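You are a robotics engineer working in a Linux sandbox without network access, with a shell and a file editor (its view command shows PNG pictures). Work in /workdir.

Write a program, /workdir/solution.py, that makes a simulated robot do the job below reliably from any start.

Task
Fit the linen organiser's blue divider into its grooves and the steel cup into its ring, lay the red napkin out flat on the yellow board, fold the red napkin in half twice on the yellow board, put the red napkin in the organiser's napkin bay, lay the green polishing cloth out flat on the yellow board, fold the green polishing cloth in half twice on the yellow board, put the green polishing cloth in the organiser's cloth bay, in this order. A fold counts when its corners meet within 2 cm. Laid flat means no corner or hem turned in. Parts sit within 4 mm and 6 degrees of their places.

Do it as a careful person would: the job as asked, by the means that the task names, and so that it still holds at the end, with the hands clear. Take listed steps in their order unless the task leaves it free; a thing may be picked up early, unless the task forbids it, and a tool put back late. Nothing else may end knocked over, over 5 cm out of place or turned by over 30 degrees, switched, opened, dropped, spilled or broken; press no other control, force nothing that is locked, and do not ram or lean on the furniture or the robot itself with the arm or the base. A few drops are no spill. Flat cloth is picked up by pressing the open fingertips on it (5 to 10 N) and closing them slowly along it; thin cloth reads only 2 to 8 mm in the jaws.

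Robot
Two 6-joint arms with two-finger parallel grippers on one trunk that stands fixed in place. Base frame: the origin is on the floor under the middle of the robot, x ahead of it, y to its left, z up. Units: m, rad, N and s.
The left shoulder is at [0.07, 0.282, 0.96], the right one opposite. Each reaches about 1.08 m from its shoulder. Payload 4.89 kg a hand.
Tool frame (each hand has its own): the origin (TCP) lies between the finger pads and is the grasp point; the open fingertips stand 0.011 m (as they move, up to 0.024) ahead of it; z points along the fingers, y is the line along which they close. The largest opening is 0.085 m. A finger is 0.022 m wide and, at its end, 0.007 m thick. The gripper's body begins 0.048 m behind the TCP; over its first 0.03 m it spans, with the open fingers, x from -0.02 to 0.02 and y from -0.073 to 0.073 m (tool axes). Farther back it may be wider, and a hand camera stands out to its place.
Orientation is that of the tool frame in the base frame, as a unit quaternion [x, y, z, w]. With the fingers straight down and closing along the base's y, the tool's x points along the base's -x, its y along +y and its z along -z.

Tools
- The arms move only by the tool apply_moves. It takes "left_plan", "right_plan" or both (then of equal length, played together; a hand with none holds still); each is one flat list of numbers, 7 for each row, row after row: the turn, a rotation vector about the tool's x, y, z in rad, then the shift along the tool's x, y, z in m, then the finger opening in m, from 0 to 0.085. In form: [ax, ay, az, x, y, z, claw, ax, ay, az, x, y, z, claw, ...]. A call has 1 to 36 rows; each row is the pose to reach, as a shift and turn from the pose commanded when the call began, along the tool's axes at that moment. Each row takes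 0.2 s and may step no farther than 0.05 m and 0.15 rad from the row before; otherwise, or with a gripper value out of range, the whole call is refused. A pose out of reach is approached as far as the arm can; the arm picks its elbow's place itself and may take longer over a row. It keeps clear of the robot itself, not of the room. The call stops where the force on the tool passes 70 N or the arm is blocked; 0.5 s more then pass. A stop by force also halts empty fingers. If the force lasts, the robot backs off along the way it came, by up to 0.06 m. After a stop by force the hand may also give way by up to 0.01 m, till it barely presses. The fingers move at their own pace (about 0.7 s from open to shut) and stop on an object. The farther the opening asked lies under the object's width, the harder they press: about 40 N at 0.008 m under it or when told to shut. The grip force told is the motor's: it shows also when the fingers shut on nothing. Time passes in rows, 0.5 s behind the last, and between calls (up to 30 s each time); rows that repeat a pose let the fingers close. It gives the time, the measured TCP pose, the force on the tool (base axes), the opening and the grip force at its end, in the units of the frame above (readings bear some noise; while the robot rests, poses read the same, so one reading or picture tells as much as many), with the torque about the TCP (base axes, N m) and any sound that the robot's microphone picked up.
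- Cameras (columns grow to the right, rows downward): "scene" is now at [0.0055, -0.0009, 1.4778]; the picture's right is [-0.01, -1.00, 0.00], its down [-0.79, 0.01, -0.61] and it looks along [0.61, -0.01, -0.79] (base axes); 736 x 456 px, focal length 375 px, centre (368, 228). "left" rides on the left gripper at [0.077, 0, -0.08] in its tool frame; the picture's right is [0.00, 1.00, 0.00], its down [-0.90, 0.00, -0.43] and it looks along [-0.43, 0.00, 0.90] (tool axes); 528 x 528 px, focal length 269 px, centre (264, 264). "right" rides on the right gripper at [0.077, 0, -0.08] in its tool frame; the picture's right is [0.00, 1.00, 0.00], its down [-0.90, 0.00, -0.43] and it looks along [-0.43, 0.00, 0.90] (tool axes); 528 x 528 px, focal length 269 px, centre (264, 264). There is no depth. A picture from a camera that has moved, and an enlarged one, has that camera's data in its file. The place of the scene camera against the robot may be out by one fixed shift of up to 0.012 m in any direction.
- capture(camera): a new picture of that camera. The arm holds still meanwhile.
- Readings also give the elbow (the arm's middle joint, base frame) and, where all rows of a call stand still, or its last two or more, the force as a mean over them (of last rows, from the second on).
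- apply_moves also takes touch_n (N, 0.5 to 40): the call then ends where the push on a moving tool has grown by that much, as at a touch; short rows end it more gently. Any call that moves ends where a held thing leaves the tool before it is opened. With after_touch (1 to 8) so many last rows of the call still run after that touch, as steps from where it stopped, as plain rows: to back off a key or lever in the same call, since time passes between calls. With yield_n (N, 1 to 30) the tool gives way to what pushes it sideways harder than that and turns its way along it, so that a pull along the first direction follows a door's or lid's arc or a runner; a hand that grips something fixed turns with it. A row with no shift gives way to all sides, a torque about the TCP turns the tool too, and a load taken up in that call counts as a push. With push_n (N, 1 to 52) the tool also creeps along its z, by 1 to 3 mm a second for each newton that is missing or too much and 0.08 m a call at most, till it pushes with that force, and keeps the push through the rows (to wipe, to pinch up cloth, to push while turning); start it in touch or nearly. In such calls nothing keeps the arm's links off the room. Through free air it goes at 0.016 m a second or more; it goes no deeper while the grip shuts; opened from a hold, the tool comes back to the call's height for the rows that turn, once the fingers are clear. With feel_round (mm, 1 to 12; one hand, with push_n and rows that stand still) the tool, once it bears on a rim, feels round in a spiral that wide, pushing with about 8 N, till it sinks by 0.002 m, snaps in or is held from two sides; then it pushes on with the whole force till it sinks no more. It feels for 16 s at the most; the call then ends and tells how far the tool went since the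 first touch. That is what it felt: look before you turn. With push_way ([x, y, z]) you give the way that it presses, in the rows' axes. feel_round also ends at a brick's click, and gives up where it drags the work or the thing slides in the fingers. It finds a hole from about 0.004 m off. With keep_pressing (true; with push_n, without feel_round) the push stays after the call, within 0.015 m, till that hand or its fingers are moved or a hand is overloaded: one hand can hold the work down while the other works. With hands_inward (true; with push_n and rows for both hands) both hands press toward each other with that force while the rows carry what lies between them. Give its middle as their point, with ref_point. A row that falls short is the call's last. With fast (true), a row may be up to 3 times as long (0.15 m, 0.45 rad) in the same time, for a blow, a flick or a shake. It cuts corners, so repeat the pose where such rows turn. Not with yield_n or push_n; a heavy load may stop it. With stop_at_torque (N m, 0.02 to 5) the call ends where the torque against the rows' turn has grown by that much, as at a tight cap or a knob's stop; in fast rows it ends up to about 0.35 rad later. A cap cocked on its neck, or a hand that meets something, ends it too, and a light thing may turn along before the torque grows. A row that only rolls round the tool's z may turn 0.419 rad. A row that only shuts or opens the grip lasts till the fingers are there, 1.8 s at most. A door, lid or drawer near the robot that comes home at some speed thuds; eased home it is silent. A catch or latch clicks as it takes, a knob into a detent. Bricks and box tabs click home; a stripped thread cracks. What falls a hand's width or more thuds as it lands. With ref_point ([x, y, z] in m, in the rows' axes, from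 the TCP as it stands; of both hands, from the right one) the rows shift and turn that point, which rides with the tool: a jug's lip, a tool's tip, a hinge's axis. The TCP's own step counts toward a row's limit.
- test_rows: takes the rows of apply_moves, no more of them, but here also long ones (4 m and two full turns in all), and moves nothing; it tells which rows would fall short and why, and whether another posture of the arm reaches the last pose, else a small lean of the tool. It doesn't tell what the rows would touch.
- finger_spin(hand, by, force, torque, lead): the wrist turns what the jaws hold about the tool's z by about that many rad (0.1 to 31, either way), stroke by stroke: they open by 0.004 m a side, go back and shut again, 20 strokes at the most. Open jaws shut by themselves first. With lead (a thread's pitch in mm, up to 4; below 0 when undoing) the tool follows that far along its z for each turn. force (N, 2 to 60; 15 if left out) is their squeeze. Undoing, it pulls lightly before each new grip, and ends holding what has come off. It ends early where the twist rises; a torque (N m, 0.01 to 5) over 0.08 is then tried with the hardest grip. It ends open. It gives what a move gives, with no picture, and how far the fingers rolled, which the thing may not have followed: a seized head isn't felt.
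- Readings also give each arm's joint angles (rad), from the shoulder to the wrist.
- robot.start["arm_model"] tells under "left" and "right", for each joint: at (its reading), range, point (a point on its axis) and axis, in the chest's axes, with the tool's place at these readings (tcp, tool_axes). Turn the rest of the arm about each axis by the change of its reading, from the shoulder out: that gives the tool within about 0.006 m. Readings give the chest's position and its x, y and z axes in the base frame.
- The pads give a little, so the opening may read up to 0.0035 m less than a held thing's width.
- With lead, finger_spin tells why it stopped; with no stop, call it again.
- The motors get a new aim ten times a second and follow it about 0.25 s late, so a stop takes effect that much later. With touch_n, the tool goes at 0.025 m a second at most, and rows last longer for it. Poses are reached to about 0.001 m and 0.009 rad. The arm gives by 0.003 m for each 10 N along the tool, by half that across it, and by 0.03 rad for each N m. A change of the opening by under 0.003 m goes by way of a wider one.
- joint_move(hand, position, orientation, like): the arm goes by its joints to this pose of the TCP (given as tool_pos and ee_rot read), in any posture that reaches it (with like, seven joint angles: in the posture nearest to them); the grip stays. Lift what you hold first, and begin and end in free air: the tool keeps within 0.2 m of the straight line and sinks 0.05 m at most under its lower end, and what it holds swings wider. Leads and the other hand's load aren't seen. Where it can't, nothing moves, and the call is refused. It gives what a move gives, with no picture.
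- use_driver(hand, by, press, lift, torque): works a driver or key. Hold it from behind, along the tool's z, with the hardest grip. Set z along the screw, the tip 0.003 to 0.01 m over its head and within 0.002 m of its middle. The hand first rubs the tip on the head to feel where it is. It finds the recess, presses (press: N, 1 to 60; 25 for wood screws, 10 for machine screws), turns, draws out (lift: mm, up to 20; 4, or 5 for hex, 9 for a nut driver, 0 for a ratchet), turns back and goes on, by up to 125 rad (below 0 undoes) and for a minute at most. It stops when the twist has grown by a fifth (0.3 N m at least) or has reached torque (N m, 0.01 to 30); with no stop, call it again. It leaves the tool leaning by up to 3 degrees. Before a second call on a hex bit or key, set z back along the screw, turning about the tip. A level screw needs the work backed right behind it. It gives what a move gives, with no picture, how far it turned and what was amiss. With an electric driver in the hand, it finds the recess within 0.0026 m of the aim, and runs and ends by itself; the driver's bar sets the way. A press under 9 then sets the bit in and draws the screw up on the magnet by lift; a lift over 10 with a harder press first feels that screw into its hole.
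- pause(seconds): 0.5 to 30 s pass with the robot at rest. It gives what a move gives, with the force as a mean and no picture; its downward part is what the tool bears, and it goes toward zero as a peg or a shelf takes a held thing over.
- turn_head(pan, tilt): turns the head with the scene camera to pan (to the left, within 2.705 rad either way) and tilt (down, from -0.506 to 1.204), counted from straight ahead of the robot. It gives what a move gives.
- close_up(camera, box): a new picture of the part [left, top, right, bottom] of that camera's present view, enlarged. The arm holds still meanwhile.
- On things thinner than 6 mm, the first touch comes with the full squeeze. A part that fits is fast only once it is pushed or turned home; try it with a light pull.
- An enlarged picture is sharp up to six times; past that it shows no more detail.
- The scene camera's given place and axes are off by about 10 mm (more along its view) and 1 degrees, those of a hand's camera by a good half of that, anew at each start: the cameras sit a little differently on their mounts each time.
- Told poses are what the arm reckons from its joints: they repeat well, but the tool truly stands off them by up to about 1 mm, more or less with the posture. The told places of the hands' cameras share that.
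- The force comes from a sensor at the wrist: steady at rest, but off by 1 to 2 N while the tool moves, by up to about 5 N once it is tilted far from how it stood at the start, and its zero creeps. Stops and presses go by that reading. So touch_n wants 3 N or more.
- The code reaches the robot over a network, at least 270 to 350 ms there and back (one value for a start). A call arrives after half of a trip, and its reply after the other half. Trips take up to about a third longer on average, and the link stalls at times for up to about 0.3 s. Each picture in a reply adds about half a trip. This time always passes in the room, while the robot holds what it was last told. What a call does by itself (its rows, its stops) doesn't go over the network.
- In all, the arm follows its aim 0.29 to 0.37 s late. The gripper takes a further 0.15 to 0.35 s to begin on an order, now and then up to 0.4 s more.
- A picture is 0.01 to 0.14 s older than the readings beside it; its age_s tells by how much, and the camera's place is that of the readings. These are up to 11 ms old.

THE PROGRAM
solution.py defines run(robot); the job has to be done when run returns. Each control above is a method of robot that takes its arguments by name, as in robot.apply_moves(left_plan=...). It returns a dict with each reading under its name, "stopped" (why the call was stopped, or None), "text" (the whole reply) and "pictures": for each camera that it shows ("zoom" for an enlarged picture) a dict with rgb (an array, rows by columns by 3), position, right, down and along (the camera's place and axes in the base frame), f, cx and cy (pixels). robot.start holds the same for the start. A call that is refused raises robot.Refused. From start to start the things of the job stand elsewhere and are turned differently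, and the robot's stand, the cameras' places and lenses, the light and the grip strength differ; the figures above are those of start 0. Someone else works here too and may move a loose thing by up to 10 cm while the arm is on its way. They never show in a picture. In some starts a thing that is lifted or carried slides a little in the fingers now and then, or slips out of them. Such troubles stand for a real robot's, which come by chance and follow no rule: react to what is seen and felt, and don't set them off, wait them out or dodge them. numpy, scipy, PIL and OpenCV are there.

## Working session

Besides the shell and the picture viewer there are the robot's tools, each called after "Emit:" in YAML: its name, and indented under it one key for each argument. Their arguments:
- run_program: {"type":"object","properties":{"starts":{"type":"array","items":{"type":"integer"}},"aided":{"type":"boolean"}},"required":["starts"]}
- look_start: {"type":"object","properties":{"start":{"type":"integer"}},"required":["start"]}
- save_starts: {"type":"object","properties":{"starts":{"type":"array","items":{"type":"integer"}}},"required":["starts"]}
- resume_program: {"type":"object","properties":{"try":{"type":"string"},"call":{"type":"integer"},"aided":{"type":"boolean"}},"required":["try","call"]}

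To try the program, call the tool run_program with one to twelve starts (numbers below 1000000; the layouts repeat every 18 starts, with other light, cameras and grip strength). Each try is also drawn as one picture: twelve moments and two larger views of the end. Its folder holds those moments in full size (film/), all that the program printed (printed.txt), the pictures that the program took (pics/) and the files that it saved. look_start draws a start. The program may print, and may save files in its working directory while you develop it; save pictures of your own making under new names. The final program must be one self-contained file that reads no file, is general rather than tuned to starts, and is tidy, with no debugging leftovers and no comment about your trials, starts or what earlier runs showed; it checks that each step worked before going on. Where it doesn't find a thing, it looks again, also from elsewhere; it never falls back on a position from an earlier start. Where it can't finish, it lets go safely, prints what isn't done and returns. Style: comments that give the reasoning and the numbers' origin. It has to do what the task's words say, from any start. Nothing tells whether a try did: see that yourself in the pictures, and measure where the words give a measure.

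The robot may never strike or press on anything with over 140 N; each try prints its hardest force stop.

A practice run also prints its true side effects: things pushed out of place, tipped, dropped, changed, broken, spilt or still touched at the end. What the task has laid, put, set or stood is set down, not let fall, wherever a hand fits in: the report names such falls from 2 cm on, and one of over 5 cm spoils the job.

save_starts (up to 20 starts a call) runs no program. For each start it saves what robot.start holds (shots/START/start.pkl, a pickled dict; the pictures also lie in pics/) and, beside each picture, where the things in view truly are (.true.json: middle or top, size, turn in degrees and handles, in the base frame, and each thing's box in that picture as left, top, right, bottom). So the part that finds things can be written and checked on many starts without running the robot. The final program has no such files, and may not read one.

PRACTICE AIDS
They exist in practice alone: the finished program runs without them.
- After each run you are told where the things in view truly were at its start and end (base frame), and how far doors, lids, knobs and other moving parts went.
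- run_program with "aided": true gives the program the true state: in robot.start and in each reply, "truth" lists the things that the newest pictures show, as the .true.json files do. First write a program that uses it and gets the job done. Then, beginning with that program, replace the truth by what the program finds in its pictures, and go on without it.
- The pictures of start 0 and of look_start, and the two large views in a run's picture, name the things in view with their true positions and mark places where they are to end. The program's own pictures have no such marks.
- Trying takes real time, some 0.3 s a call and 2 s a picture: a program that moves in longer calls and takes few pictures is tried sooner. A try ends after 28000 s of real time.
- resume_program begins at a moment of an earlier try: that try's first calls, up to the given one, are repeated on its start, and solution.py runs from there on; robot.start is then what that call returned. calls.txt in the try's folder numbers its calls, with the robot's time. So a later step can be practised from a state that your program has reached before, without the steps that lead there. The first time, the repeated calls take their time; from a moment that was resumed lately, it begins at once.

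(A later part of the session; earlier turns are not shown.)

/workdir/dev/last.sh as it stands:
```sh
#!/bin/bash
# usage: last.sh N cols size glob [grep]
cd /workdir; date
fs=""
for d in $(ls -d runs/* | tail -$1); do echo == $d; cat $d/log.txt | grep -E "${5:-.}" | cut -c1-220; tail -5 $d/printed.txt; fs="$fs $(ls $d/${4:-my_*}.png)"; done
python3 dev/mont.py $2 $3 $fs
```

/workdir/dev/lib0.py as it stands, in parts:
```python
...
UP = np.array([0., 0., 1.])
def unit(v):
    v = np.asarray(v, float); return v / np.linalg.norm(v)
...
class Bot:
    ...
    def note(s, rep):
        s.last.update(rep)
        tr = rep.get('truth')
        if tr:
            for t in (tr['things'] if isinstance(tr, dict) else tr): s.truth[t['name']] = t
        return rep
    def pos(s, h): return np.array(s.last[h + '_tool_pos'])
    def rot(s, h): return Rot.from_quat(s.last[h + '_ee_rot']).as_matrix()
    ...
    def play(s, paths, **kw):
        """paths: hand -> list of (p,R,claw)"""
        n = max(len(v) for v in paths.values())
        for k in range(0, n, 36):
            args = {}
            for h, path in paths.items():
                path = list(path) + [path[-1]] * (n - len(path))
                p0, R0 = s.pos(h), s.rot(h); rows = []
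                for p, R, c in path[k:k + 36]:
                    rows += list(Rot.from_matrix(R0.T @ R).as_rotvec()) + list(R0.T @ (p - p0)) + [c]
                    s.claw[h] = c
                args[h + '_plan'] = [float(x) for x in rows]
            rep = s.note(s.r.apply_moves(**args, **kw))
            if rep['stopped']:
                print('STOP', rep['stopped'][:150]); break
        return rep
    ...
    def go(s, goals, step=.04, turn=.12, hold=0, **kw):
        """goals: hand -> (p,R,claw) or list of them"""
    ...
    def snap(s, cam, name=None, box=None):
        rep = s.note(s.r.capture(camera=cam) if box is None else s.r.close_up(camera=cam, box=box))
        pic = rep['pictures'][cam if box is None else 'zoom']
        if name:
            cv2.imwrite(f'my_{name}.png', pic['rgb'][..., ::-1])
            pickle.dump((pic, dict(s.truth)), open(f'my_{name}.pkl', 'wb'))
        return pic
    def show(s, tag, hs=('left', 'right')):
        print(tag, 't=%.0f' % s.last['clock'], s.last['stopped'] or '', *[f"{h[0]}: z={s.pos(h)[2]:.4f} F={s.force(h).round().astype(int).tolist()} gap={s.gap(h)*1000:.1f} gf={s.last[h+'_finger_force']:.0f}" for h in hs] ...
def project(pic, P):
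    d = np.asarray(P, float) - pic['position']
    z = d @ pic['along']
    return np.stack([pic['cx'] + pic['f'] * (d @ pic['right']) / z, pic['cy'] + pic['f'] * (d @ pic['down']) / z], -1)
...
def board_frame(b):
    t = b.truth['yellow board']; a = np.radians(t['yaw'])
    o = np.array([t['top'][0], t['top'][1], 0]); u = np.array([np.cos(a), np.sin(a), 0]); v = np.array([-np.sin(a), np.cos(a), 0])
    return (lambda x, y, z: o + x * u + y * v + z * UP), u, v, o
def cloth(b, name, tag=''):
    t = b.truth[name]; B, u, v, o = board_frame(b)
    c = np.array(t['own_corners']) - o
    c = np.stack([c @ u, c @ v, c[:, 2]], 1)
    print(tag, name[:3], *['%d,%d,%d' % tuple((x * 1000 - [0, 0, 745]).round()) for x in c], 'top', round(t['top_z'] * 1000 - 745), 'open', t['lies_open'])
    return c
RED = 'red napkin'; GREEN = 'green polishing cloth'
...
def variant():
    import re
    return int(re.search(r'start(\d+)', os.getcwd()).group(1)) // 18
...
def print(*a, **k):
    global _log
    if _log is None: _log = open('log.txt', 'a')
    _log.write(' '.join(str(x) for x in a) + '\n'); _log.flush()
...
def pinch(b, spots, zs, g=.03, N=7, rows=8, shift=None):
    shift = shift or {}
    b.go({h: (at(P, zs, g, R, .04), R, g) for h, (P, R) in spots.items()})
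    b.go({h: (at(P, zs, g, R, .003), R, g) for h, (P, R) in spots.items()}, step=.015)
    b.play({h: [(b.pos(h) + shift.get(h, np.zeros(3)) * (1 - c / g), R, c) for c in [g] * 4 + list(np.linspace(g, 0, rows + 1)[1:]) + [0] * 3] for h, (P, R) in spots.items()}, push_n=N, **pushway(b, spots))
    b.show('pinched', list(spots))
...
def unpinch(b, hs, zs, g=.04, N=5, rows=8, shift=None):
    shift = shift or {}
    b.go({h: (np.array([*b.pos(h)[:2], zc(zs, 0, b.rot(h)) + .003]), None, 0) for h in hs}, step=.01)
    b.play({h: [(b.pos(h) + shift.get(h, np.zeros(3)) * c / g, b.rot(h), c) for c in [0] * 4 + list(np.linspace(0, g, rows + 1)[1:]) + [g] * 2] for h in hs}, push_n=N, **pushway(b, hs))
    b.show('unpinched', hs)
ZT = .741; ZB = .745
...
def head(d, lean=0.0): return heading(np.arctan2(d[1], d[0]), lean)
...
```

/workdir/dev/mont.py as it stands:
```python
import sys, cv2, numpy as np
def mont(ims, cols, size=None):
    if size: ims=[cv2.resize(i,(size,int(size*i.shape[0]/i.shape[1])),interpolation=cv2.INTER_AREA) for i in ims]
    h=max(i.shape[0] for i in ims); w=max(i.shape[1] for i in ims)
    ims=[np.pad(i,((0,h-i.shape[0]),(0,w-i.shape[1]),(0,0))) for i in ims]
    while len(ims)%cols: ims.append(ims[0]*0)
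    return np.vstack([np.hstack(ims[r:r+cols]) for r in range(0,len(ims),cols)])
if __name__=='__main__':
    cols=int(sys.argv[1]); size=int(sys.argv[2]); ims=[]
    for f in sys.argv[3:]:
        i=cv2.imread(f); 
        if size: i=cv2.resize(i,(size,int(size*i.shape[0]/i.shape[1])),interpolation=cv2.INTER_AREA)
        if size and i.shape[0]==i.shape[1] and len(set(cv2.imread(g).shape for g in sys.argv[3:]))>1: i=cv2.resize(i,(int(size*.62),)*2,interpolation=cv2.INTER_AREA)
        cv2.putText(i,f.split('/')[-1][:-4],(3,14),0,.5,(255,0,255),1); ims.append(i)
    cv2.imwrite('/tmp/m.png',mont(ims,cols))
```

Emit:
run_program:
  starts: [13,31,14,32]
  aided: true

```text
start 13: the program ran to its end; ended at 98 s after 36 calls; force stops 0; side effects: none; picture: runs/006_start13/film.png
truly, at the start (base frame, m): divider middle [0.826, 0.169, 0.773], turned -39.0 degrees; straw cup middle [0.732, 0.253, 0.775], turned 137.0 degrees; red napkin middle [0.433, 0.167, 0.739], its own corners [[0.251, 0.179, 0.734], [0.425, 0.002, 0.71], [0.605, 0.154, 0.746], [0.443, 0.341, 0.738]], 100% lying open; yellow board top [0.686, 0.025, 0.744], turned -45.0 degrees; organiser's napkin bay top [0.834, -0.194, 0.745], turned -45.0 degrees; green polishing cloth middle [0.593, 0.34, 0.739], its own corners [[0.408, 0.34, 0.721], [0.581, 0.156, 0.742], [0.774, 0.335, 0.741], [0.595, 0.504, 0.705]], 100% lying open; organiser's cloth bay top [0.957, -0.071, 0.745], turned -45.0 degrees; measure leaflet middle [0.92, 0.565, 0.873], turned 45.0 degrees; divider rest middle [0.826, 0.169, 0.75], turned -39.0 degrees; linen organiser middle [0.875, -0.111, 0.757], turned -45.0 degrees; valve spring middle [0.969, 0.205, 0.763], turned 135.0 degrees; plunger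 middle [1.025, 0.262, 0.777], turned 135.0 degrees
truly, at the end (base frame, m): divider middle [0.826, 0.169, 0.773], turned -39.0 degrees; straw cup middle [0.732, 0.253, 0.775], turned 137.0 degrees; red napkin middle [0.669, 0.043, 0.754], its own corners [[0.735, 0.04, 0.745], [0.754, 0.02, 0.745], [0.719, 0.042, 0.761], [0.697, 0.119, 0.745]], 33% lying open; yellow board top [0.686, 0.025, 0.744], turned -45.0 degrees; green polishing cloth middle [0.594, 0.34, 0.739], its own corners [[0.414, 0.333, 0.712], [0.583, 0.157, 0.741], [0.774, 0.335, 0.741], [0.595, 0.505, 0.706]], 100% lying open; organiser's cloth bay top [0.957, -0.071, 0.745], turned -45.0 degrees; linen organiser middle [0.875, -0.111, 0.757], turned -45.0 degrees; divider rest middle [0.826, 0.169, 0.75], turned -39.0 degrees; valve spring middle [0.969, 0.205, 0.763], turned 135.0 degrees

start 31: the program ran to its end; ended at 96 s after 36 calls; force stops 0; side effects: none; picture: runs/006_start31/film.png
truly, at the start (base frame, m): divider middle [0.826, 0.169, 0.773], turned -39.0 degrees; straw cup middle [0.732, 0.253, 0.775], turned 137.0 degrees; red napkin middle [0.433, 0.167, 0.739], its own corners [[0.251, 0.179, 0.734], [0.425, 0.002, 0.71], [0.605, 0.154, 0.746], [0.443, 0.341, 0.738]], 100% lying open; yellow board top [0.686, 0.025, 0.744], turned -45.0 degrees; organiser's napkin bay top [0.834, -0.194, 0.745], turned -45.0 degrees; green polishing cloth middle [0.593, 0.34, 0.739], its own corners [[0.408, 0.34, 0.721], [0.581, 0.156, 0.742], [0.774, 0.335, 0.741], [0.595, 0.504, 0.705]], 100% lying open; organiser's cloth bay top [0.957, -0.071, 0.745], turned -45.0 degrees; measure leaflet middle [0.92, 0.565, 0.873], turned 45.0 degrees
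truly, at the end (base frame, m): divider middle [0.826, 0.169, 0.773], turned -39.0 degrees; straw cup middle [0.731, 0.255, 0.775], turned 135.0 degrees; red napkin middle [0.732, 0.011, 0.756], its own corners [[0.774, -0.045, 0.756], [0.753, -0.074, 0.745], [0.833, -0.011, 0.754], [0.757, 0.024, 0.744]], 36% lying open; yellow board top [0.686, 0.025, 0.744], turned -45.0 degrees; organiser's napkin bay top [0.834, -0.194, 0.745], turned -45.0 degrees; green polishing cloth middle [0.594, 0.34, 0.739], its own corners [[0.414, 0.333, 0.712], [0.583, 0.157, 0.741], [0.774, 0.335, 0.741], [0.595, 0.504, 0.706]], 100% lying open; organiser's cloth bay top [0.957, -0.071, 0.745], turned -45.0 degrees; divider rest middle [0.826, 0.169, 0.75], turned -39.0 degrees; linen organiser middle [0.875, -0.111, 0.757], turned -45.0 degrees; measure leaflet middle [0.92, 0.565, 0.873], turned 45.0 degrees; chamber seal middle [1.029, 0.145, 0.761], turned 135.0 degrees; plunger middle [1.025, 0.262, 0.777], turned 135.0 degrees; drying board middle [1.029, 0.202, 0.756], turned 45.0 degrees; chamber seal middle [1.085, 0.202, 0.761], turned 135.0 degrees

start 14: the program crashed; ended at 68 s after 26 calls; force stops 0; side effects: none; picture: runs/006_start14/film.png
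truly, at the start (base frame, m): divider middle [0.866, 0.052, 0.773], turned -47.0 degrees; straw cup middle [0.788, 0.214, 0.775], turned -17.0 degrees; red napkin middle [0.467, 0.05, 0.738], its own corners [[0.296, 0.069, 0.71], [0.47, -0.106, 0.698], [0.638, 0.038, 0.747], [0.473, 0.224, 0.74]], 98% lying open; yellow board top [0.721, -0.081, 0.744], turned -45.0 degrees; organiser's napkin bay top [0.87, -0.3, 0.745], turned -45.0 degrees; green polishing cloth middle [0.609, 0.184, 0.741], its own corners [[0.419, 0.199, 0.738], [0.585, 0.0, 0.746], [0.789, 0.166, 0.741], [0.623, 0.366, 0.741]], 100% lying open; organiser's cloth bay top [0.993, -0.177, 0.745], turned -45.0 degrees
truly, at the end (base frame, m): divider middle [0.866, 0.052, 0.773], turned -47.0 degrees; straw cup middle [0.788, 0.214, 0.775], turned -17.0 degrees; red napkin middle [0.646, -0.149, 0.748], its own corners [[0.742, -0.251, 0.745], [0.716, -0.264, 0.745], [0.669, -0.027, 0.748], [0.662, -0.012, 0.745]], 51% lying open; yellow board top [0.721, -0.081, 0.744], turned -45.0 degrees; organiser's napkin bay top [0.87, -0.3, 0.745], turned -45.0 degrees; green polishing cloth middle [0.609, 0.182, 0.741], its own corners [[0.419, 0.194, 0.738], [0.59, -0.001, 0.746], [0.789, 0.166, 0.741], [0.62, 0.364, 0.741]], 100% lying open; organiser's cloth bay top [0.993, -0.177, 0.745], turned -45.0 degrees; linen organiser middle [0.91, -0.217, 0.757], turned -45.0 degrees; divider rest middle [0.866, 0.052, 0.75], turned -47.0 degrees; valve spring middle [1.004, 0.099, 0.763], turned 135.0 degrees; chamber seal middle [1.064, 0.039, 0.761], turned 135.0 degrees; drying board middle [1.064, 0.095, 0.756], turned 45.0 degrees
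Traceback (most recent call last):
  File "solution.py", line 205, in run
    c = fold(b, RED, P - n * .015, P - n * .105, w, .125, .035, .25, ZB + .001, 'c', -.06 - m[1])
  File "solution.py", line 172, in fold
    pinch(b, {h: (Ps[h], Rs[h]) for h in hs}, zs, g, N=N)
    ~~~~~^^^^^^^^^^^^^^^^^^^^^^^^^^^^^^^^^^^^^^^^^^^^^^^^
  File "solution.py", line 126, in pinch
    b.play({h: [(b.pos(h) + shift.get(h, np.zeros(3)) * (1 - c / g), R, c) for c in [g] * 4 + list(np.linspace(g, 0, rows + 1)[1:]) + [0] * 3] for h, (P, R) in spots.items()}, push_n=N, **pushway(b, spots))
    ~~~~~~^^^^^^^^^^^^^^^^^^^^^^^^^^^^^^^^^^^^^^^^^^^^^^^^^^^^^^^^^^^^^^^^^^^^^^^^^^^^^^^^^^^^^^^^^^^^^^^^^^^^^^^^^^^^^^^^^^^^^^^^^^^^^^^^^^^^^^^^^^^^^^^^^^^^^^^^^^^^^^^^^^^^^^^^^^^^^^^^^^^^^^^^^^^^^^^^^^^^
  File "solution.py", line 45, in play
    rep = s.note(s.r.apply_moves(**args, **kw))
                 ~~~~~~~~~~~~~~~^^^^^^^^^^^^^^
Refused: row 1 steps farther than a row can; nothing moved

start 32: the program ran to its end; ended at 94 s after 36 calls; force stops 0; side effects: none; picture: runs/006_start32/film.png
truly, at the start (base frame, m): divider middle [0.866, 0.052, 0.773], turned -47.0 degrees; straw cup middle [0.788, 0.214, 0.775], turned -17.0 degrees; red napkin middle [0.467, 0.05, 0.738], its own corners [[0.296, 0.069, 0.71], [0.47, -0.106, 0.698], [0.638, 0.038, 0.747], [0.473, 0.224, 0.74]], 98% lying open; yellow board top [0.721, -0.081, 0.744], turned -45.0 degrees; organiser's napkin bay top [0.87, -0.3, 0.745], turned -45.0 degrees; green polishing cloth middle [0.609, 0.184, 0.741], its own corners [[0.419, 0.199, 0.738], [0.585, 0.0, 0.746], [0.789, 0.166, 0.741], [0.623, 0.366, 0.741]], 100% lying open; organiser's cloth bay top [0.993, -0.177, 0.745], turned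 -45.0 degrees; measure leaflet middle [0.956, 0.459, 0.873], turned 45.0 degrees; linen organiser middle [0.91, -0.217, 0.757], turned -45.0 degrees
truly, at the end (base frame, m): divider middle [0.866, 0.052, 0.773], turned -47.0 degrees; straw cup middle [0.788, 0.214, 0.775], turned -17.0 degrees; red napkin middle [0.688, -0.058, 0.764], its own corners [[0.628, -0.009, 0.746], [0.771, -0.012, 0.752], [0.721, -0.037, 0.758], [0.729, -0.039, 0.759]], 21% lying open; yellow board top [0.721, -0.081, 0.744], turned -45.0 degrees; green polishing cloth middle [0.609, 0.183, 0.741], its own corners [[0.419, 0.197, 0.737], [0.588, 0.0, 0.745], [0.789, 0.166, 0.741], [0.621, 0.365, 0.741]], 100% lying open; organiser's cloth bay top [0.993, -0.177, 0.745], turned -45.0 degrees; divider rest middle [0.866, 0.052, 0.75], turned -47.0 degrees; linen organiser middle [0.91, -0.217, 0.757], turned -45.0 degrees; valve spring middle [1.004, 0.099, 0.763], turned 135.0 degrees; chamber seal middle [1.064, 0.039, 0.761], turned 135.0 degrees; drying board middle [1.064, 0.095, 0.756], turned 45.0 degrees; plunger middle [1.061, 0.156, 0.777], turned 135.0 degrees
```

```bash
/workdir/dev/last.sh 4 6 330
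```

```text
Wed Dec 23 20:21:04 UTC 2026
== runs/006_start13
 red -416,-199,-11 -168,-201,-35 -148,34,1 -395,52,-7 top 1 open 1.0
 gre -419,26,-24 -167,18,-3 -157,281,-4 -403,274,-40 top -1 open 1.0
pinched t=19  r: z=0.7668 F=[0, 2, 7] gap=2.8 gf=8 l: z=0.7691 F=[-2, 0, 8] gap=2.0 gf=22
a0_pinch red -387,-202,-33 -177,-207,-15 -159,8,10 -381,35,-4 top 13 open 0.87
dragged t=26  l: z=0.7832 F=[0, 0, 0] gap=1.7 gf=22 r: z=0.7817 F=[0, 0, -1] gap=2.0 gf=5
unpinched t=31  r: z=0.7679 F=[-2, 1, 4] gap=40.9 gf=0 l: z=0.7690 F=[0, 0, 5] gap=40.3 gf=0
a1_laid red -86,-142,0 157,-109,1 149,118,5 -98,110,0 top 12 open 1.0
 red -86,-142,0 157,-109,1 149,118,5 -98,110,0 top 12 open 1.0
pinched t=47  r: z=0.7693 F=[1, 0, 7] gap=2.0 gf=5 l: z=0.7693 F=[-1, -1, 8] gap=2.5 gf=5
b0_pinch red -71,-141,0 138,-115,4 132,124,6 -82,112,0 top 12 open 0.89
      gaps 01 23 | 03 12 | 02 13: 210 215 | 253 239 | 334 316
up t=52  l: z=0.8905 F=[-1, -1, 0] gap=2.5 gf=5 r: z=0.8905 F=[1, 1, -1] gap=2.0 gf=4
b1_up red 126,-130,13 134,-111,15 147,123,20 107,122,19 top 135 open 0.14
      gaps 01 23 | 03 12 | 02 13: 21 40 | 252 234 | 254 234
down t=58  l: z=0.7767 F=[1, 1, 2] gap=2.0 gf=6 r: z=0.7778 F=[0, 0, 0] gap=2.5 gf=5
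b2_down red 51,-133,0 52,-118,6 40,120,6 39,120,0 top 23 open 0.48
      gaps 01 23 | 03 12 | 02 13: 16 6 | 253 239 | 253 238
b3_free red 51,-133,0 52,-118,5 40,118,7 39,118,0 top 14 open 0.49
      gaps 01 23 | 03 12 | 02 13: 16 7 | 251 236 | 251 237
pinched t=79  r: z=0.7707 F=[0, 0, 8] gap=4.5 gf=5 l: z=0.7703 F=[1, 1, 8] gap=7.3 gf=10
c0_pinch red 69,-109,0 63,-100,6 40,103,6 35,105,0 top 23 open 0.43
      gaps 01 23 | 03 12 | 02 13: 13 8 | 216 203 | 213 206
up t=83  l: z=0.8896 F=[0, 0, 0] gap=1.7 gf=22 r: z=0.8883 F=[0, -1, 0] gap=2.0 gf=21
c1_up red 6,52,0 43,110,15 14,124,25 -34,116,0 top 140 open 0.18
      gaps 01 23 | 03 12 | 02 13: 70 55 | 76 34 | 77 79
down t=89  l: z=0.7789 F=[2, 2, 1] gap=1.7 gf=22 r: z=0.7788 F=[-1, -1, -1] gap=2.0 gf=22
c2_down red 24,45,0 52,45,0 12,36,16 -59,75,0 top 38 open 0.32
      gaps 01 23 | 03 12 | 02 13: 28 83 | 89 44 | 22 115
c3_free red 24,45,0 52,45,0 11,35,16 -59,74,0 top 35 open 0.33
      gaps 01 23 | 03 12 | 02 13: 28 82 | 88 44 | 23 114
d_end red 24,45,0 52,45,0 11,35,16 -59,74,0 top 35 open 0.33
      gaps 01 23 | 03 12 | 02 13: 28 82 | 88 44 | 23 114
== runs/006_start14
 red -407,-194,-35 -160,-195,-47 -143,25,2 -391,40,-5 top 2 open 0.98
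 gre -412,-16,-7 -153,-39,1 -127,223,-4 -385,247,-4 top 2 open 1.0
pinched t=20  r: z=0.7670 F=[1, 1, 2] gap=1.5 gf=41 l: z=0.7664 F=[-2, 0, 8] gap=0.0 gf=34
a0_pinch red -383,-190,-53 -165,-210,-19 -136,18,3 -384,22,-5 top 5 open 0.88
dragged t=27  l: z=0.7826 F=[-1, 0, 0] gap=0.0 gf=34 r: z=0.7834 F=[0, 1, 2] gap=1.5 gf=41
unpinched t=31  r: z=0.7718 F=[0, 1, 2] gap=9.6 gf=0 l: z=0.7701 F=[0, -1, 6] gap=9.9 gf=0
a1_laid red 33,-189,-103 132,-90,7 -45,54,1 -182,-152,-4 top 21 open 0.83
 red 33,-189,-103 132,-90,7 -45,54,1 -182,-152,-4 top 21 open 0.83
pinched t=45  r: z=0.7699 F=[0, 0, 8] gap=1.5 gf=40 l: z=0.7692 F=[-1, -1, 7] gap=1.5 gf=40
b0_pinch red 54,-195,-78 132,-98,13 -55,45,1 -169,-142,-4 top 18 open 0.77
      gaps 01 23 | 03 12 | 02 13: 154 219 | 241 235 | 275 304
up t=50  l: z=0.8892 F=[0, -2, 0] gap=1.5 gf=41 r: z=0.8907 F=[0, 1, -1] gap=1.5 gf=41
b1_up red 166,-26,17 177,-17,44 -38,85,13 -56,90,10 top 137 open 0.18
      gaps 01 23 | 03 12 | 02 13: 30 19 | 251 240 | 233 258
down t=56  l: z=0.7773 F=[0, -1, -3] gap=1.5 gf=41 r: z=0.7782 F=[0, 1, 0] gap=1.5 gf=41
b2_down red 133,-106,0 123,-134,0 -75,1,3 -91,10,1 top 26 open 0.48
      gaps 01 23 | 03 12 | 02 13: 30 18 | 252 240 | 234 258
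b3_free red 135,-105,0 126,-133,0 -75,1,3 -91,7,0 top 28 open 0.51
      gaps 01 23 | 03 12 | 02 13: 29 17 | 252 242 | 236 258
           ~~~~~~~~~~~~^^
Refused: row 1 steps farther than a row can; nothing moved
== runs/006_start31
 red -416,-199,-11 -168,-201,-35 -148,34,1 -395,52,-7 top 1 open 1.0
 gre -419,26,-24 -167,18,-3 -157,281,-4 -403,274,-40 top -1 open 1.0
pinched t=15  r: z=0.7665 F=[1, -1, 7] gap=0.0 gf=33 l: z=0.7663 F=[-2, 0, 8] gap=0.8 gf=41
a0_pinch red -400,-195,-10 -185,-206,-11 -164,13,10 -387,49,-5 top 14 open 0.94
dragged t=22  l: z=0.7831 F=[-1, 0, 0] gap=0.8 gf=42 r: z=0.7824 F=[0, 0, 0] gap=0.0 gf=33
unpinched t=27  r: z=0.7680 F=[-2, 1, 4] gap=40.9 gf=0 l: z=0.7692 F=[-1, 0, 4] gap=40.9 gf=1
a1_laid red -171,-7,-2 49,-115,0 144,102,6 -97,131,0 top 21 open 0.85
 red -171,-7,-2 49,-115,0 144,102,6 -97,131,0 top 21 open 0.85
pinched t=46  r: z=0.7691 F=[2, 0, 6] gap=0.0 gf=34 l: z=0.7699 F=[0, -1, 7] gap=7.6 gf=21
b0_pinch red -161,-22,0 35,-112,0 139,109,4 -89,126,0 top 24 open 0.79
      gaps 01 23 | 03 12 | 02 13: 215 228 | 164 245 | 326 269
up t=51  l: z=0.8888 F=[0, 0, 0] gap=1.7 gf=42 r: z=0.8913 F=[0, 0, 0] gap=0.0 gf=34
b1_up red -4,23,0 87,-73,0 117,69,4 96,42,28 top 128 open 0.26
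      gaps 01 23 | 03 12 | 02 13: 132 42 | 105 145 | 129 119
down t=57  l: z=0.7783 F=[-1, -1, 1] gap=1.7 gf=42 r: z=0.7826 F=[-1, -2, -1] gap=0.0 gf=34
b2_down red -27,4,0 109,-45,0 95,98,0 57,57,12 top 39 open 0.39
      gaps 01 23 | 03 12 | 02 13: 145 57 | 99 144 | 153 115
b3_free red -27,4,0 109,-45,0 95,98,0 57,57,12 top 38 open 0.39
      gaps 01 23 | 03 12 | 02 13: 145 57 | 99 144 | 153 115
pinched t=73  r: z=0.7714 F=[1, 1, 6] gap=1.1 gf=42 l: z=0.7710 F=[0, 0, 6] gap=0.0 gf=32
c0_pinch red -9,-9,3 146,-25,0 83,103,0 51,61,8 top 34 open 0.39
      gaps 01 23 | 03 12 | 02 13: 156 54 | 92 143 | 146 128
up t=78  l: z=0.8897 F=[-1, 0, 0] gap=0.0 gf=31 r: z=0.8916 F=[1, 0, 1] gap=0.8 gf=42
c1_up red 91,69,0 156,134,30 135,131,0 65,72,0 top 123 open 0.22
      gaps 01 23 | 03 12 | 02 13: 97 91 | 26 37 | 76 114
down t=84  l: z=0.7793 F=[1, 0, 0] gap=0.0 gf=32 r: z=0.7800 F=[0, 0, 1] gap=0.3 gf=42
c2_down red 112,9,7 116,-20,0 127,71,9 51,49,-1 top 34 open 0.35
      gaps 01 23 | 03 12 | 02 13: 30 80 | 74 92 | 63 95
c3_free red 112,13,11 117,-23,0 129,78,9 51,49,-1 top 37 open 0.36
      gaps 01 23 | 03 12 | 02 13: 37 84 | 72 102 | 68 98
d_end red 112,13,11 117,-23,0 129,78,9 51,49,-1 top 37 open 0.36
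      gaps 01 23 | 03 12 | 02 13: 37 84 | 72 102 | 68 98
== runs/006_start32
 red -407,-194,-35 -160,-195,-47 -143,25,2 -391,40,-5 top 2 open 0.98
 gre -412,-16,-7 -153,-39,1 -127,223,-4 -385,247,-4 top 2 open 1.0
pinched t=14  r: z=0.7668 F=[4, 5, 5] gap=1.7 gf=37 l: z=0.7663 F=[-5, -2, 8] gap=0.0 gf=30
a0_pinch red -391,-197,-37 -168,-205,-10 -141,12,4 -385,32,-5 top 13 open 0.91
dragged t=20  l: z=0.7809 F=[0, 0, 0] gap=0.0 gf=30 r: z=0.7825 F=[1, 1, 0] gap=1.7 gf=37
unpinched t=25  r: z=0.7691 F=[0, 2, 5] gap=40.3 gf=1 l: z=0.7681 F=[-2, 1, 4] gap=40.3 gf=0
a1_laid red -3,-197,-76 168,-107,0 19,90,1 -170,-69,-4 top 19 open 0.95
 red -3,-197,-76 168,-107,0 19,90,1 -170,-69,-4 top 19 open 0.95
pinched t=52  r: z=0.7690 F=[1, -1, 7] gap=0.0 gf=30 l: z=0.7692 F=[-2, 1, 8] gap=2.0 gf=28
b0_pinch red 0,-198,-68 171,-98,-1 1,84,1 -159,-54,0 top 17 open 0.88
      gaps 01 23 | 03 12 | 02 13: 209 212 | 225 249 | 290 333
up t=56  l: z=0.8901 F=[-1, 0, 1] gap=2.0 gf=28 r: z=0.8907 F=[0, 0, 0] gap=0.0 gf=30
b1_up red -95,-47,0 121,-25,0 18,117,18 11,120,15 top 137 open 0.43
      gaps 01 23 | 03 12 | 02 13: 217 8 | 198 176 | 199 182
down t=62  l: z=0.7767 F=[1, -2, 1] gap=2.0 gf=28 r: z=0.7777 F=[1, 1, 0] gap=0.0 gf=30
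b2_down red -102,-92,0 95,-2,0 -57,47,0 -69,54,0 top 36 open 0.43
      gaps 01 23 | 03 12 | 02 13: 217 13 | 150 161 | 146 174
b3_free red -103,-93,0 96,-3,0 -58,49,0 -69,57,0 top 37 open 0.44
      gaps 01 23 | 03 12 | 02 13: 218 13 | 153 163 | 149 176
pinched t=80  r: z=0.7755 F=[-1, 0, 8] gap=3.6 gf=37 l: z=0.7708 F=[2, 0, 7] gap=0.0 gf=28
c0_pinch red -114,-78,-1 89,-6,0 -41,40,1 -49,49,0 top 33 open 0.38
      gaps 01 23 | 03 12 | 02 13: 216 12 | 143 138 | 139 148
up t=84  l: z=0.8897 F=[1, -1, 0] gap=0.0 gf=28 r: z=0.8949 F=[0, -2, 1] gap=3.3 gf=37
c1_up red -172,35,40 -114,155,17 -112,115,83 -107,117,79 top 140 open 0.15
      gaps 01 23 | 03 12 | 02 13: 135 6 | 112 77 | 109 73
down t=89  l: z=0.8045 F=[2, 0, 2] gap=0.0 gf=28 r: z=0.8163 F=[2, -1, 1] gap=3.3 gf=37
c2_down red -116,-17,0 -16,82,1 -28,28,16 -21,31,14 top 63 open 0.2
      gaps 01 23 | 03 12 | 02 13: 141 8 | 107 57 | 100 53
c3_free red -117,-15,1 -13,84,7 -31,31,13 -24,35,14 top 63 open 0.21
      gaps 01 23 | 03 12 | 02 13: 143 8 | 106 56 | 98 50
d_end red -117,-15,1 -13,84,7 -31,31,13 -24,35,14 top 63 open 0.21
      gaps 01 23 | 03 12 | 02 13: 143 8 | 106 56 | 98 50
```

View /tmp/m.png

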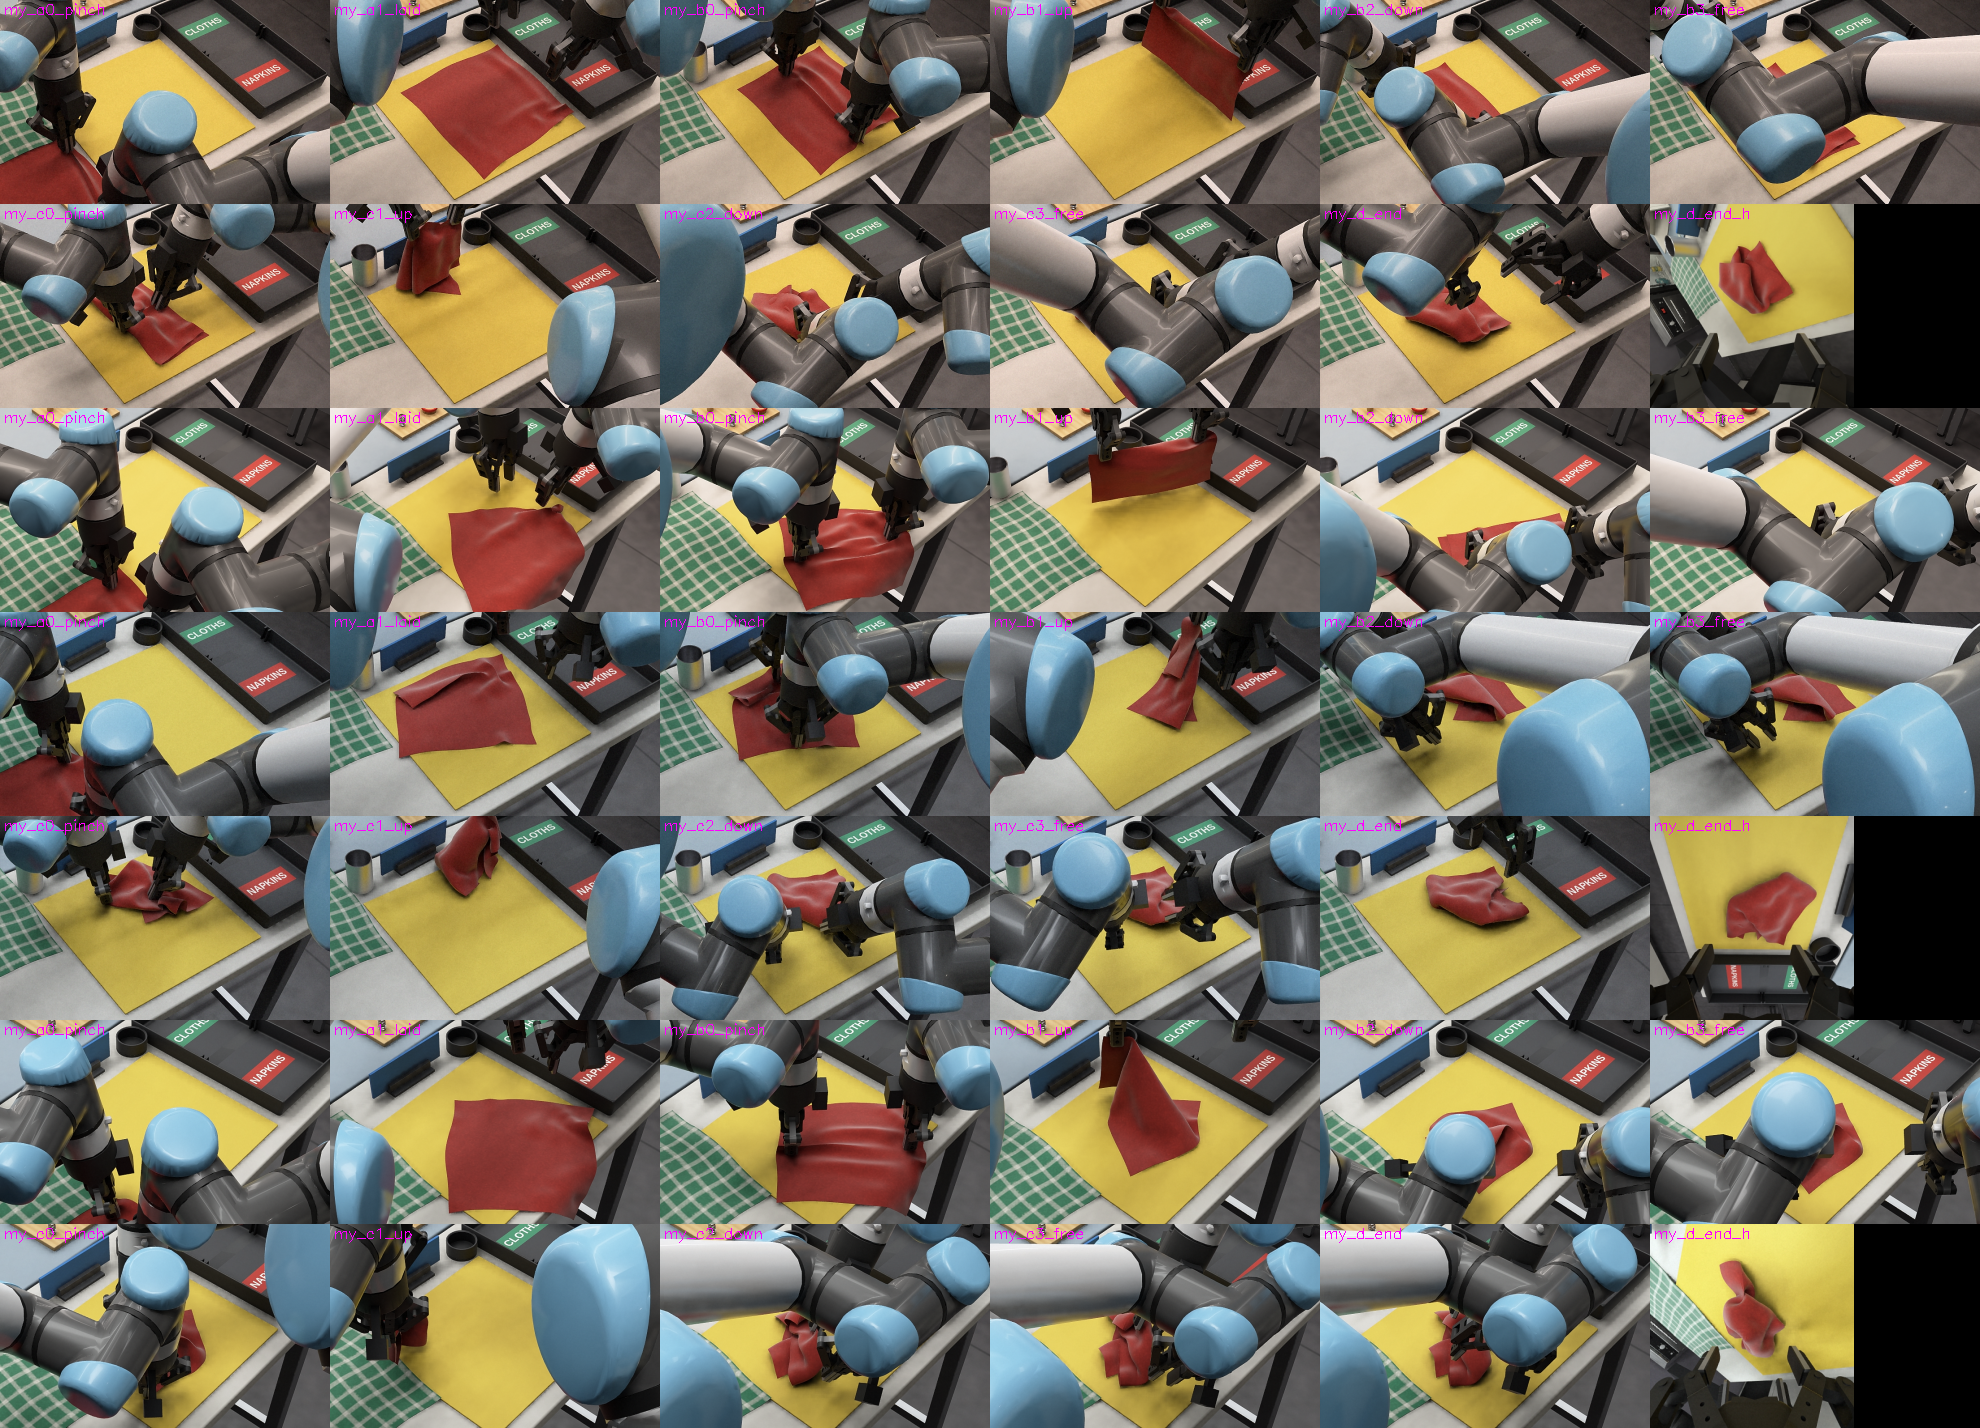

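```bash
cd /workdir/dev && sed -n 1,24p ../runs/006_start14/calls.txt | tr '\n' ';'; python3 - <<'EOF'
s=open('lib0.py').read()
s=s.replace("""        s.last.update(rep)
""","""        s.last.update(rep)
        for l in rep.get('text', '').split('\\n'):
            if l and not l.startswith(('clock', 'left_', 'right_', 'chest', 'head pan', 'left joints allow', 'right joints allow')) and 'picture' not in l[:40]: print('  TEXT', l[:230])
""")
s=s.replace("""                print('STOP', rep['stopped'][:150]); break""","                break")
s+='''
def aim(cam_pos, target, up=UP):
    """tool pose whose hand camera stands at cam_pos and looks at target (fingers below the line of sight)"""
    al = unit(np.array(target) - cam_pos); right = unit(np.cross(up, al)); dn = np.cross(al, right)
    C = np.column_stack([right, dn, al]); Ct = np.column_stack([[0, 1, 0], unit([-.902, 0, -.431]), unit([-.431, 0, .902])])
    R = C @ Ct.T
    return cam_pos - R @ np.array([.077, 0, -.08]), R
def side(b, cam, P, name, half=60):
    R = b.rot(cam); Ct = np.column_stack([[0, 1, 0], unit([-.902, 0, -.431]), unit([-.431, 0, .902])]); C = R @ Ct
    pic = dict(position=b.pos(cam) + R @ np.array([.077, 0, -.08]), right=C[:, 0], down=C[:, 1], along=C[:, 2], f=b.r.start['pictures'][cam]['f'], cx=264, cy=264)
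    x, y = np.clip(project(pic, P), half, 528 - half).astype(int).tolist()
    return b.snap(cam, name, [x - half, y - half, x + half, y + half])
'''
open('lib0.py','w').write(s)
EOF
cat > e6.py <<'EOF'
def run(robot):
    b = Bot(robot); V = variant()
    B, u, v, o = board_frame(b)
    c = cloth(b, RED)
    P = B(-.25, -.09, 0)
    # side camera looks along -v
    p, R = B(-.25, .13, .80), head(-v, .55)
    b.go({'left': [(B(-.25, .2, .95), head(-v, .55), .085), (p, R, .085)], 'right': (P + UP * .9, head(v), .04)}, turn=.14)
    sets = [[(0, .03, 7), (.25, .03, 7), (.5, .03, 7), (.25, .05, 7), (.5, .05, 7)],
            [(0, .02, 7), (.1, .03, 7), (.25, .04, 10), (.5, .04, 10), (.7, .06, 10)],
            [(0, .04, 4), (.25, .03, 4), (.25, .03, 15), (.4, .06, 5), (0, .015, 7)]][V]
    for i, (lean, g, N) in enumerate(sets):
        print('---', lean, g, N)
        R = head(v, lean); c0 = cloth(b, RED)
        Q = P + u * [0, .013, -.021, .031, -.008][i]
        pinch(b, {'right': (Q, R)}, ZT, g, N=N, rows=int(g / .0035))
        side(b, 'left', Q + UP * .755, f'{i}a', 45)
        b.go({'right': (b.pos('right') + UP * .02, None, 0)}, step=.01, hold=2)
        b.show('lifted', ['right']); side(b, 'left', Q + UP * .76, f'{i}b', 45); cloth(b, RED)
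        unpinch(b, ['right'], ZT, g + .012, rows=int(g / .0035))
        b.go({'right': (b.pos('right') + UP * .03, None, None)})
        side(b, 'left', Q + UP * .755, f'{i}c', 45)
EOF
cat lib0.py e6.py > ../solution.py
```

```text
1 4.2 s apply_moves;2 6.2 s apply_moves;3 7.8 s apply_moves;4 20.2 s apply_moves;5 20.5 s close_up;6 22.2 s apply_moves;7 26.6 s apply_moves;8 27.9 s apply_moves;9 30.7 s apply_moves;10 32.6 s apply_moves;11 32.9 s close_up;12 35.8 s apply_moves;13 37.4 s apply_moves;14 39.0 s apply_moves;15 45.4 s apply_moves;16 45.7 s close_up;17 50.4 s apply_moves;18 50.7 s close_up;19 56.2 s apply_moves;20 56.5 s close_up;21 60.9 s apply_moves;22 61.3 s close_up;23 65.0 s apply_moves;24 66.2 s apply_moves;
```

Emit:
run_program:
  starts: [11,29,47]
  aided: true

```text
start 11: the program ran to its end; ended at 118 s after 51 calls; force stops 0; side effects: none; picture: runs/007_start11/film.png
truly, at the start (base frame, m): divider middle [0.793, -0.017, 0.773], turned -44.0 degrees; straw cup middle [0.706, 0.089, 0.775], turned 134.0 degrees; red napkin middle [0.441, -0.019, 0.741], its own corners [[0.259, -0.011, 0.741], [0.426, -0.196, 0.739], [0.615, -0.029, 0.745], [0.447, 0.156, 0.741]], 100% lying open; yellow board top [0.651, -0.151, 0.744], turned -45.0 degrees; organiser's napkin bay top [0.799, -0.371, 0.745], turned -45.0 degrees; green polishing cloth middle [0.555, 0.155, 0.74], its own corners [[0.375, 0.159, 0.711], [0.534, -0.028, 0.742], [0.734, 0.139, 0.741], [0.565, 0.329, 0.718]], 100% lying open; organiser's cloth bay top [0.922, -0.247, 0.745], turned -45.0 degrees; divider rest middle [0.793, -0.017, 0.75], turned -44.0 degrees
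truly, at the end (base frame, m): divider middle [0.793, -0.017, 0.773], turned -44.0 degrees; straw cup middle [0.706, 0.089, 0.775], turned 134.0 degrees; red napkin middle [0.426, -0.029, 0.744], its own corners [[0.263, -0.049, 0.737], [0.405, -0.183, 0.737], [0.591, -0.049, 0.745], [0.429, 0.139, 0.741]], 89% lying open; yellow board top [0.651, -0.151, 0.744], turned -45.0 degrees; organiser's napkin bay top [0.799, -0.371, 0.745], turned -45.0 degrees; green polishing cloth middle [0.555, 0.155, 0.74], its own corners [[0.375, 0.159, 0.711], [0.534, -0.028, 0.743], [0.734, 0.139, 0.741], [0.565, 0.329, 0.718]], 100% lying open; organiser's cloth bay top [0.922, -0.247, 0.745], turned -45.0 degrees; divider rest middle [0.793, -0.017, 0.75], turned -44.0 degrees; valve spring middle [0.933, 0.028, 0.763], turned 135.0 degrees; measure leaflet middle [0.885, 0.388, 0.873], turned 45.0 degrees; plunger middle [0.99, 0.085, 0.777], turned 135.0 degrees; drying board middle [0.993, 0.025, 0.756], turned 45.0 degrees

start 29: the program ran to its end; ended at 112 s after 51 calls; force stops 0; side effects: none; picture: runs/007_start29/film.png
truly, at the start (base frame, m): divider middle [0.793, -0.017, 0.773], turned -44.0 degrees; straw cup middle [0.706, 0.089, 0.775], turned 134.0 degrees; red napkin middle [0.441, -0.019, 0.741], its own corners [[0.259, -0.011, 0.741], [0.426, -0.196, 0.739], [0.615, -0.029, 0.745], [0.447, 0.156, 0.741]], 100% lying open; yellow board top [0.651, -0.151, 0.744], turned -45.0 degrees; organiser's napkin bay top [0.799, -0.371, 0.745], turned -45.0 degrees; green polishing cloth middle [0.555, 0.155, 0.74], its own corners [[0.375, 0.159, 0.711], [0.534, -0.028, 0.742], [0.734, 0.139, 0.741], [0.565, 0.329, 0.718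]], 100% lying open; organiser's cloth bay top [0.922, -0.247, 0.745], turned -45.0 degrees; divider rest middle [0.793, -0.017, 0.75], turned -44.0 degrees
truly, at the end (base frame, m): divider middle [0.793, -0.017, 0.773], turned -44.0 degrees; straw cup middle [0.706, 0.089, 0.775], turned 134.0 degrees; red napkin middle [0.434, -0.046, 0.744], its own corners [[0.285, -0.069, 0.701], [0.447, -0.194, 0.741], [0.59, -0.062, 0.748], [0.415, 0.113, 0.741]], 80% lying open; yellow board top [0.651, -0.151, 0.744], turned -45.0 degrees; green polishing cloth middle [0.555, 0.155, 0.74], its own corners [[0.375, 0.159, 0.711], [0.534, -0.028, 0.742], [0.734, 0.139, 0.741], [0.565, 0.329, 0.718]], 100% lying open; organiser's cloth bay top [0.922, -0.247, 0.745], turned -45.0 degrees; divider rest middle [0.793, -0.017, 0.75], turned -44.0 degrees; valve spring middle [0.933, 0.028, 0.763], turned 135.0 degrees; measure leaflet middle [0.885, 0.388, 0.873], turned 45.0 degrees; plunger middle [0.99, 0.085, 0.777], turned 135.0 degrees; drying board middle [0.993, 0.025, 0.756], turned 45.0 degrees

start 47: the program ran to its end; ended at 136 s after 51 calls; force stops 0; side effects: none; picture: runs/007_start47/film.png
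truly, at the start (base frame, m): divider middle [0.793, -0.017, 0.773], turned -44.0 degrees; straw cup middle [0.706, 0.089, 0.775], turned 134.0 degrees; red napkin middle [0.441, -0.019, 0.741], its own corners [[0.259, -0.011, 0.741], [0.426, -0.196, 0.739], [0.615, -0.029, 0.745], [0.447, 0.156, 0.741]], 100% lying open; yellow board top [0.651, -0.151, 0.744], turned -45.0 degrees; organiser's napkin bay top [0.799, -0.371, 0.745], turned -45.0 degrees; green polishing cloth middle [0.555, 0.155, 0.74], its own corners [[0.375, 0.159, 0.711], [0.534, -0.028, 0.742], [0.734, 0.139, 0.741], [0.565, 0.329, 0.718]], 100% lying open; organiser's cloth bay top [0.922, -0.247, 0.745], turned -45.0 degrees; linen organiser middle [0.84, -0.288, 0.757], turned -45.0 degrees; divider rest middle [0.793, -0.017, 0.75], turned -44.0 degrees; measure leaflet middle [0.885, 0.388, 0.873], turned 45.0 degrees
truly, at the end (base frame, m): divider middle [0.793, -0.017, 0.773], turned -44.0 degrees; straw cup middle [0.706, 0.089, 0.775], turned 134.0 degrees; red napkin middle [0.429, -0.033, 0.743], its own corners [[0.262, -0.055, 0.732], [0.374, -0.162, 0.735], [0.595, -0.049, 0.745], [0.427, 0.133, 0.741]], 89% lying open; yellow board top [0.651, -0.151, 0.744], turned -45.0 degrees; organiser's napkin bay top [0.799, -0.371, 0.745], turned -45.0 degrees; green polishing cloth middle [0.555, 0.155, 0.74], its own corners [[0.375, 0.159, 0.711], [0.534, -0.028, 0.743], [0.734, 0.139, 0.741], [0.565, 0.329, 0.718]], 100% lying open; organiser's cloth bay top [0.922, -0.247, 0.745], turned -45.0 degrees; divider rest middle [0.793, -0.017, 0.75], turned -44.0 degrees; valve spring middle [0.933, 0.028, 0.763], turned 135.0 degrees; measure leaflet middle [0.885, 0.388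, 0.873], turned 45.0 degrees; plunger middle [0.99, 0.085, 0.777], turned 135.0 degrees; drying board middle [0.993, 0.025, 0.756], turned 45.0 degrees
```

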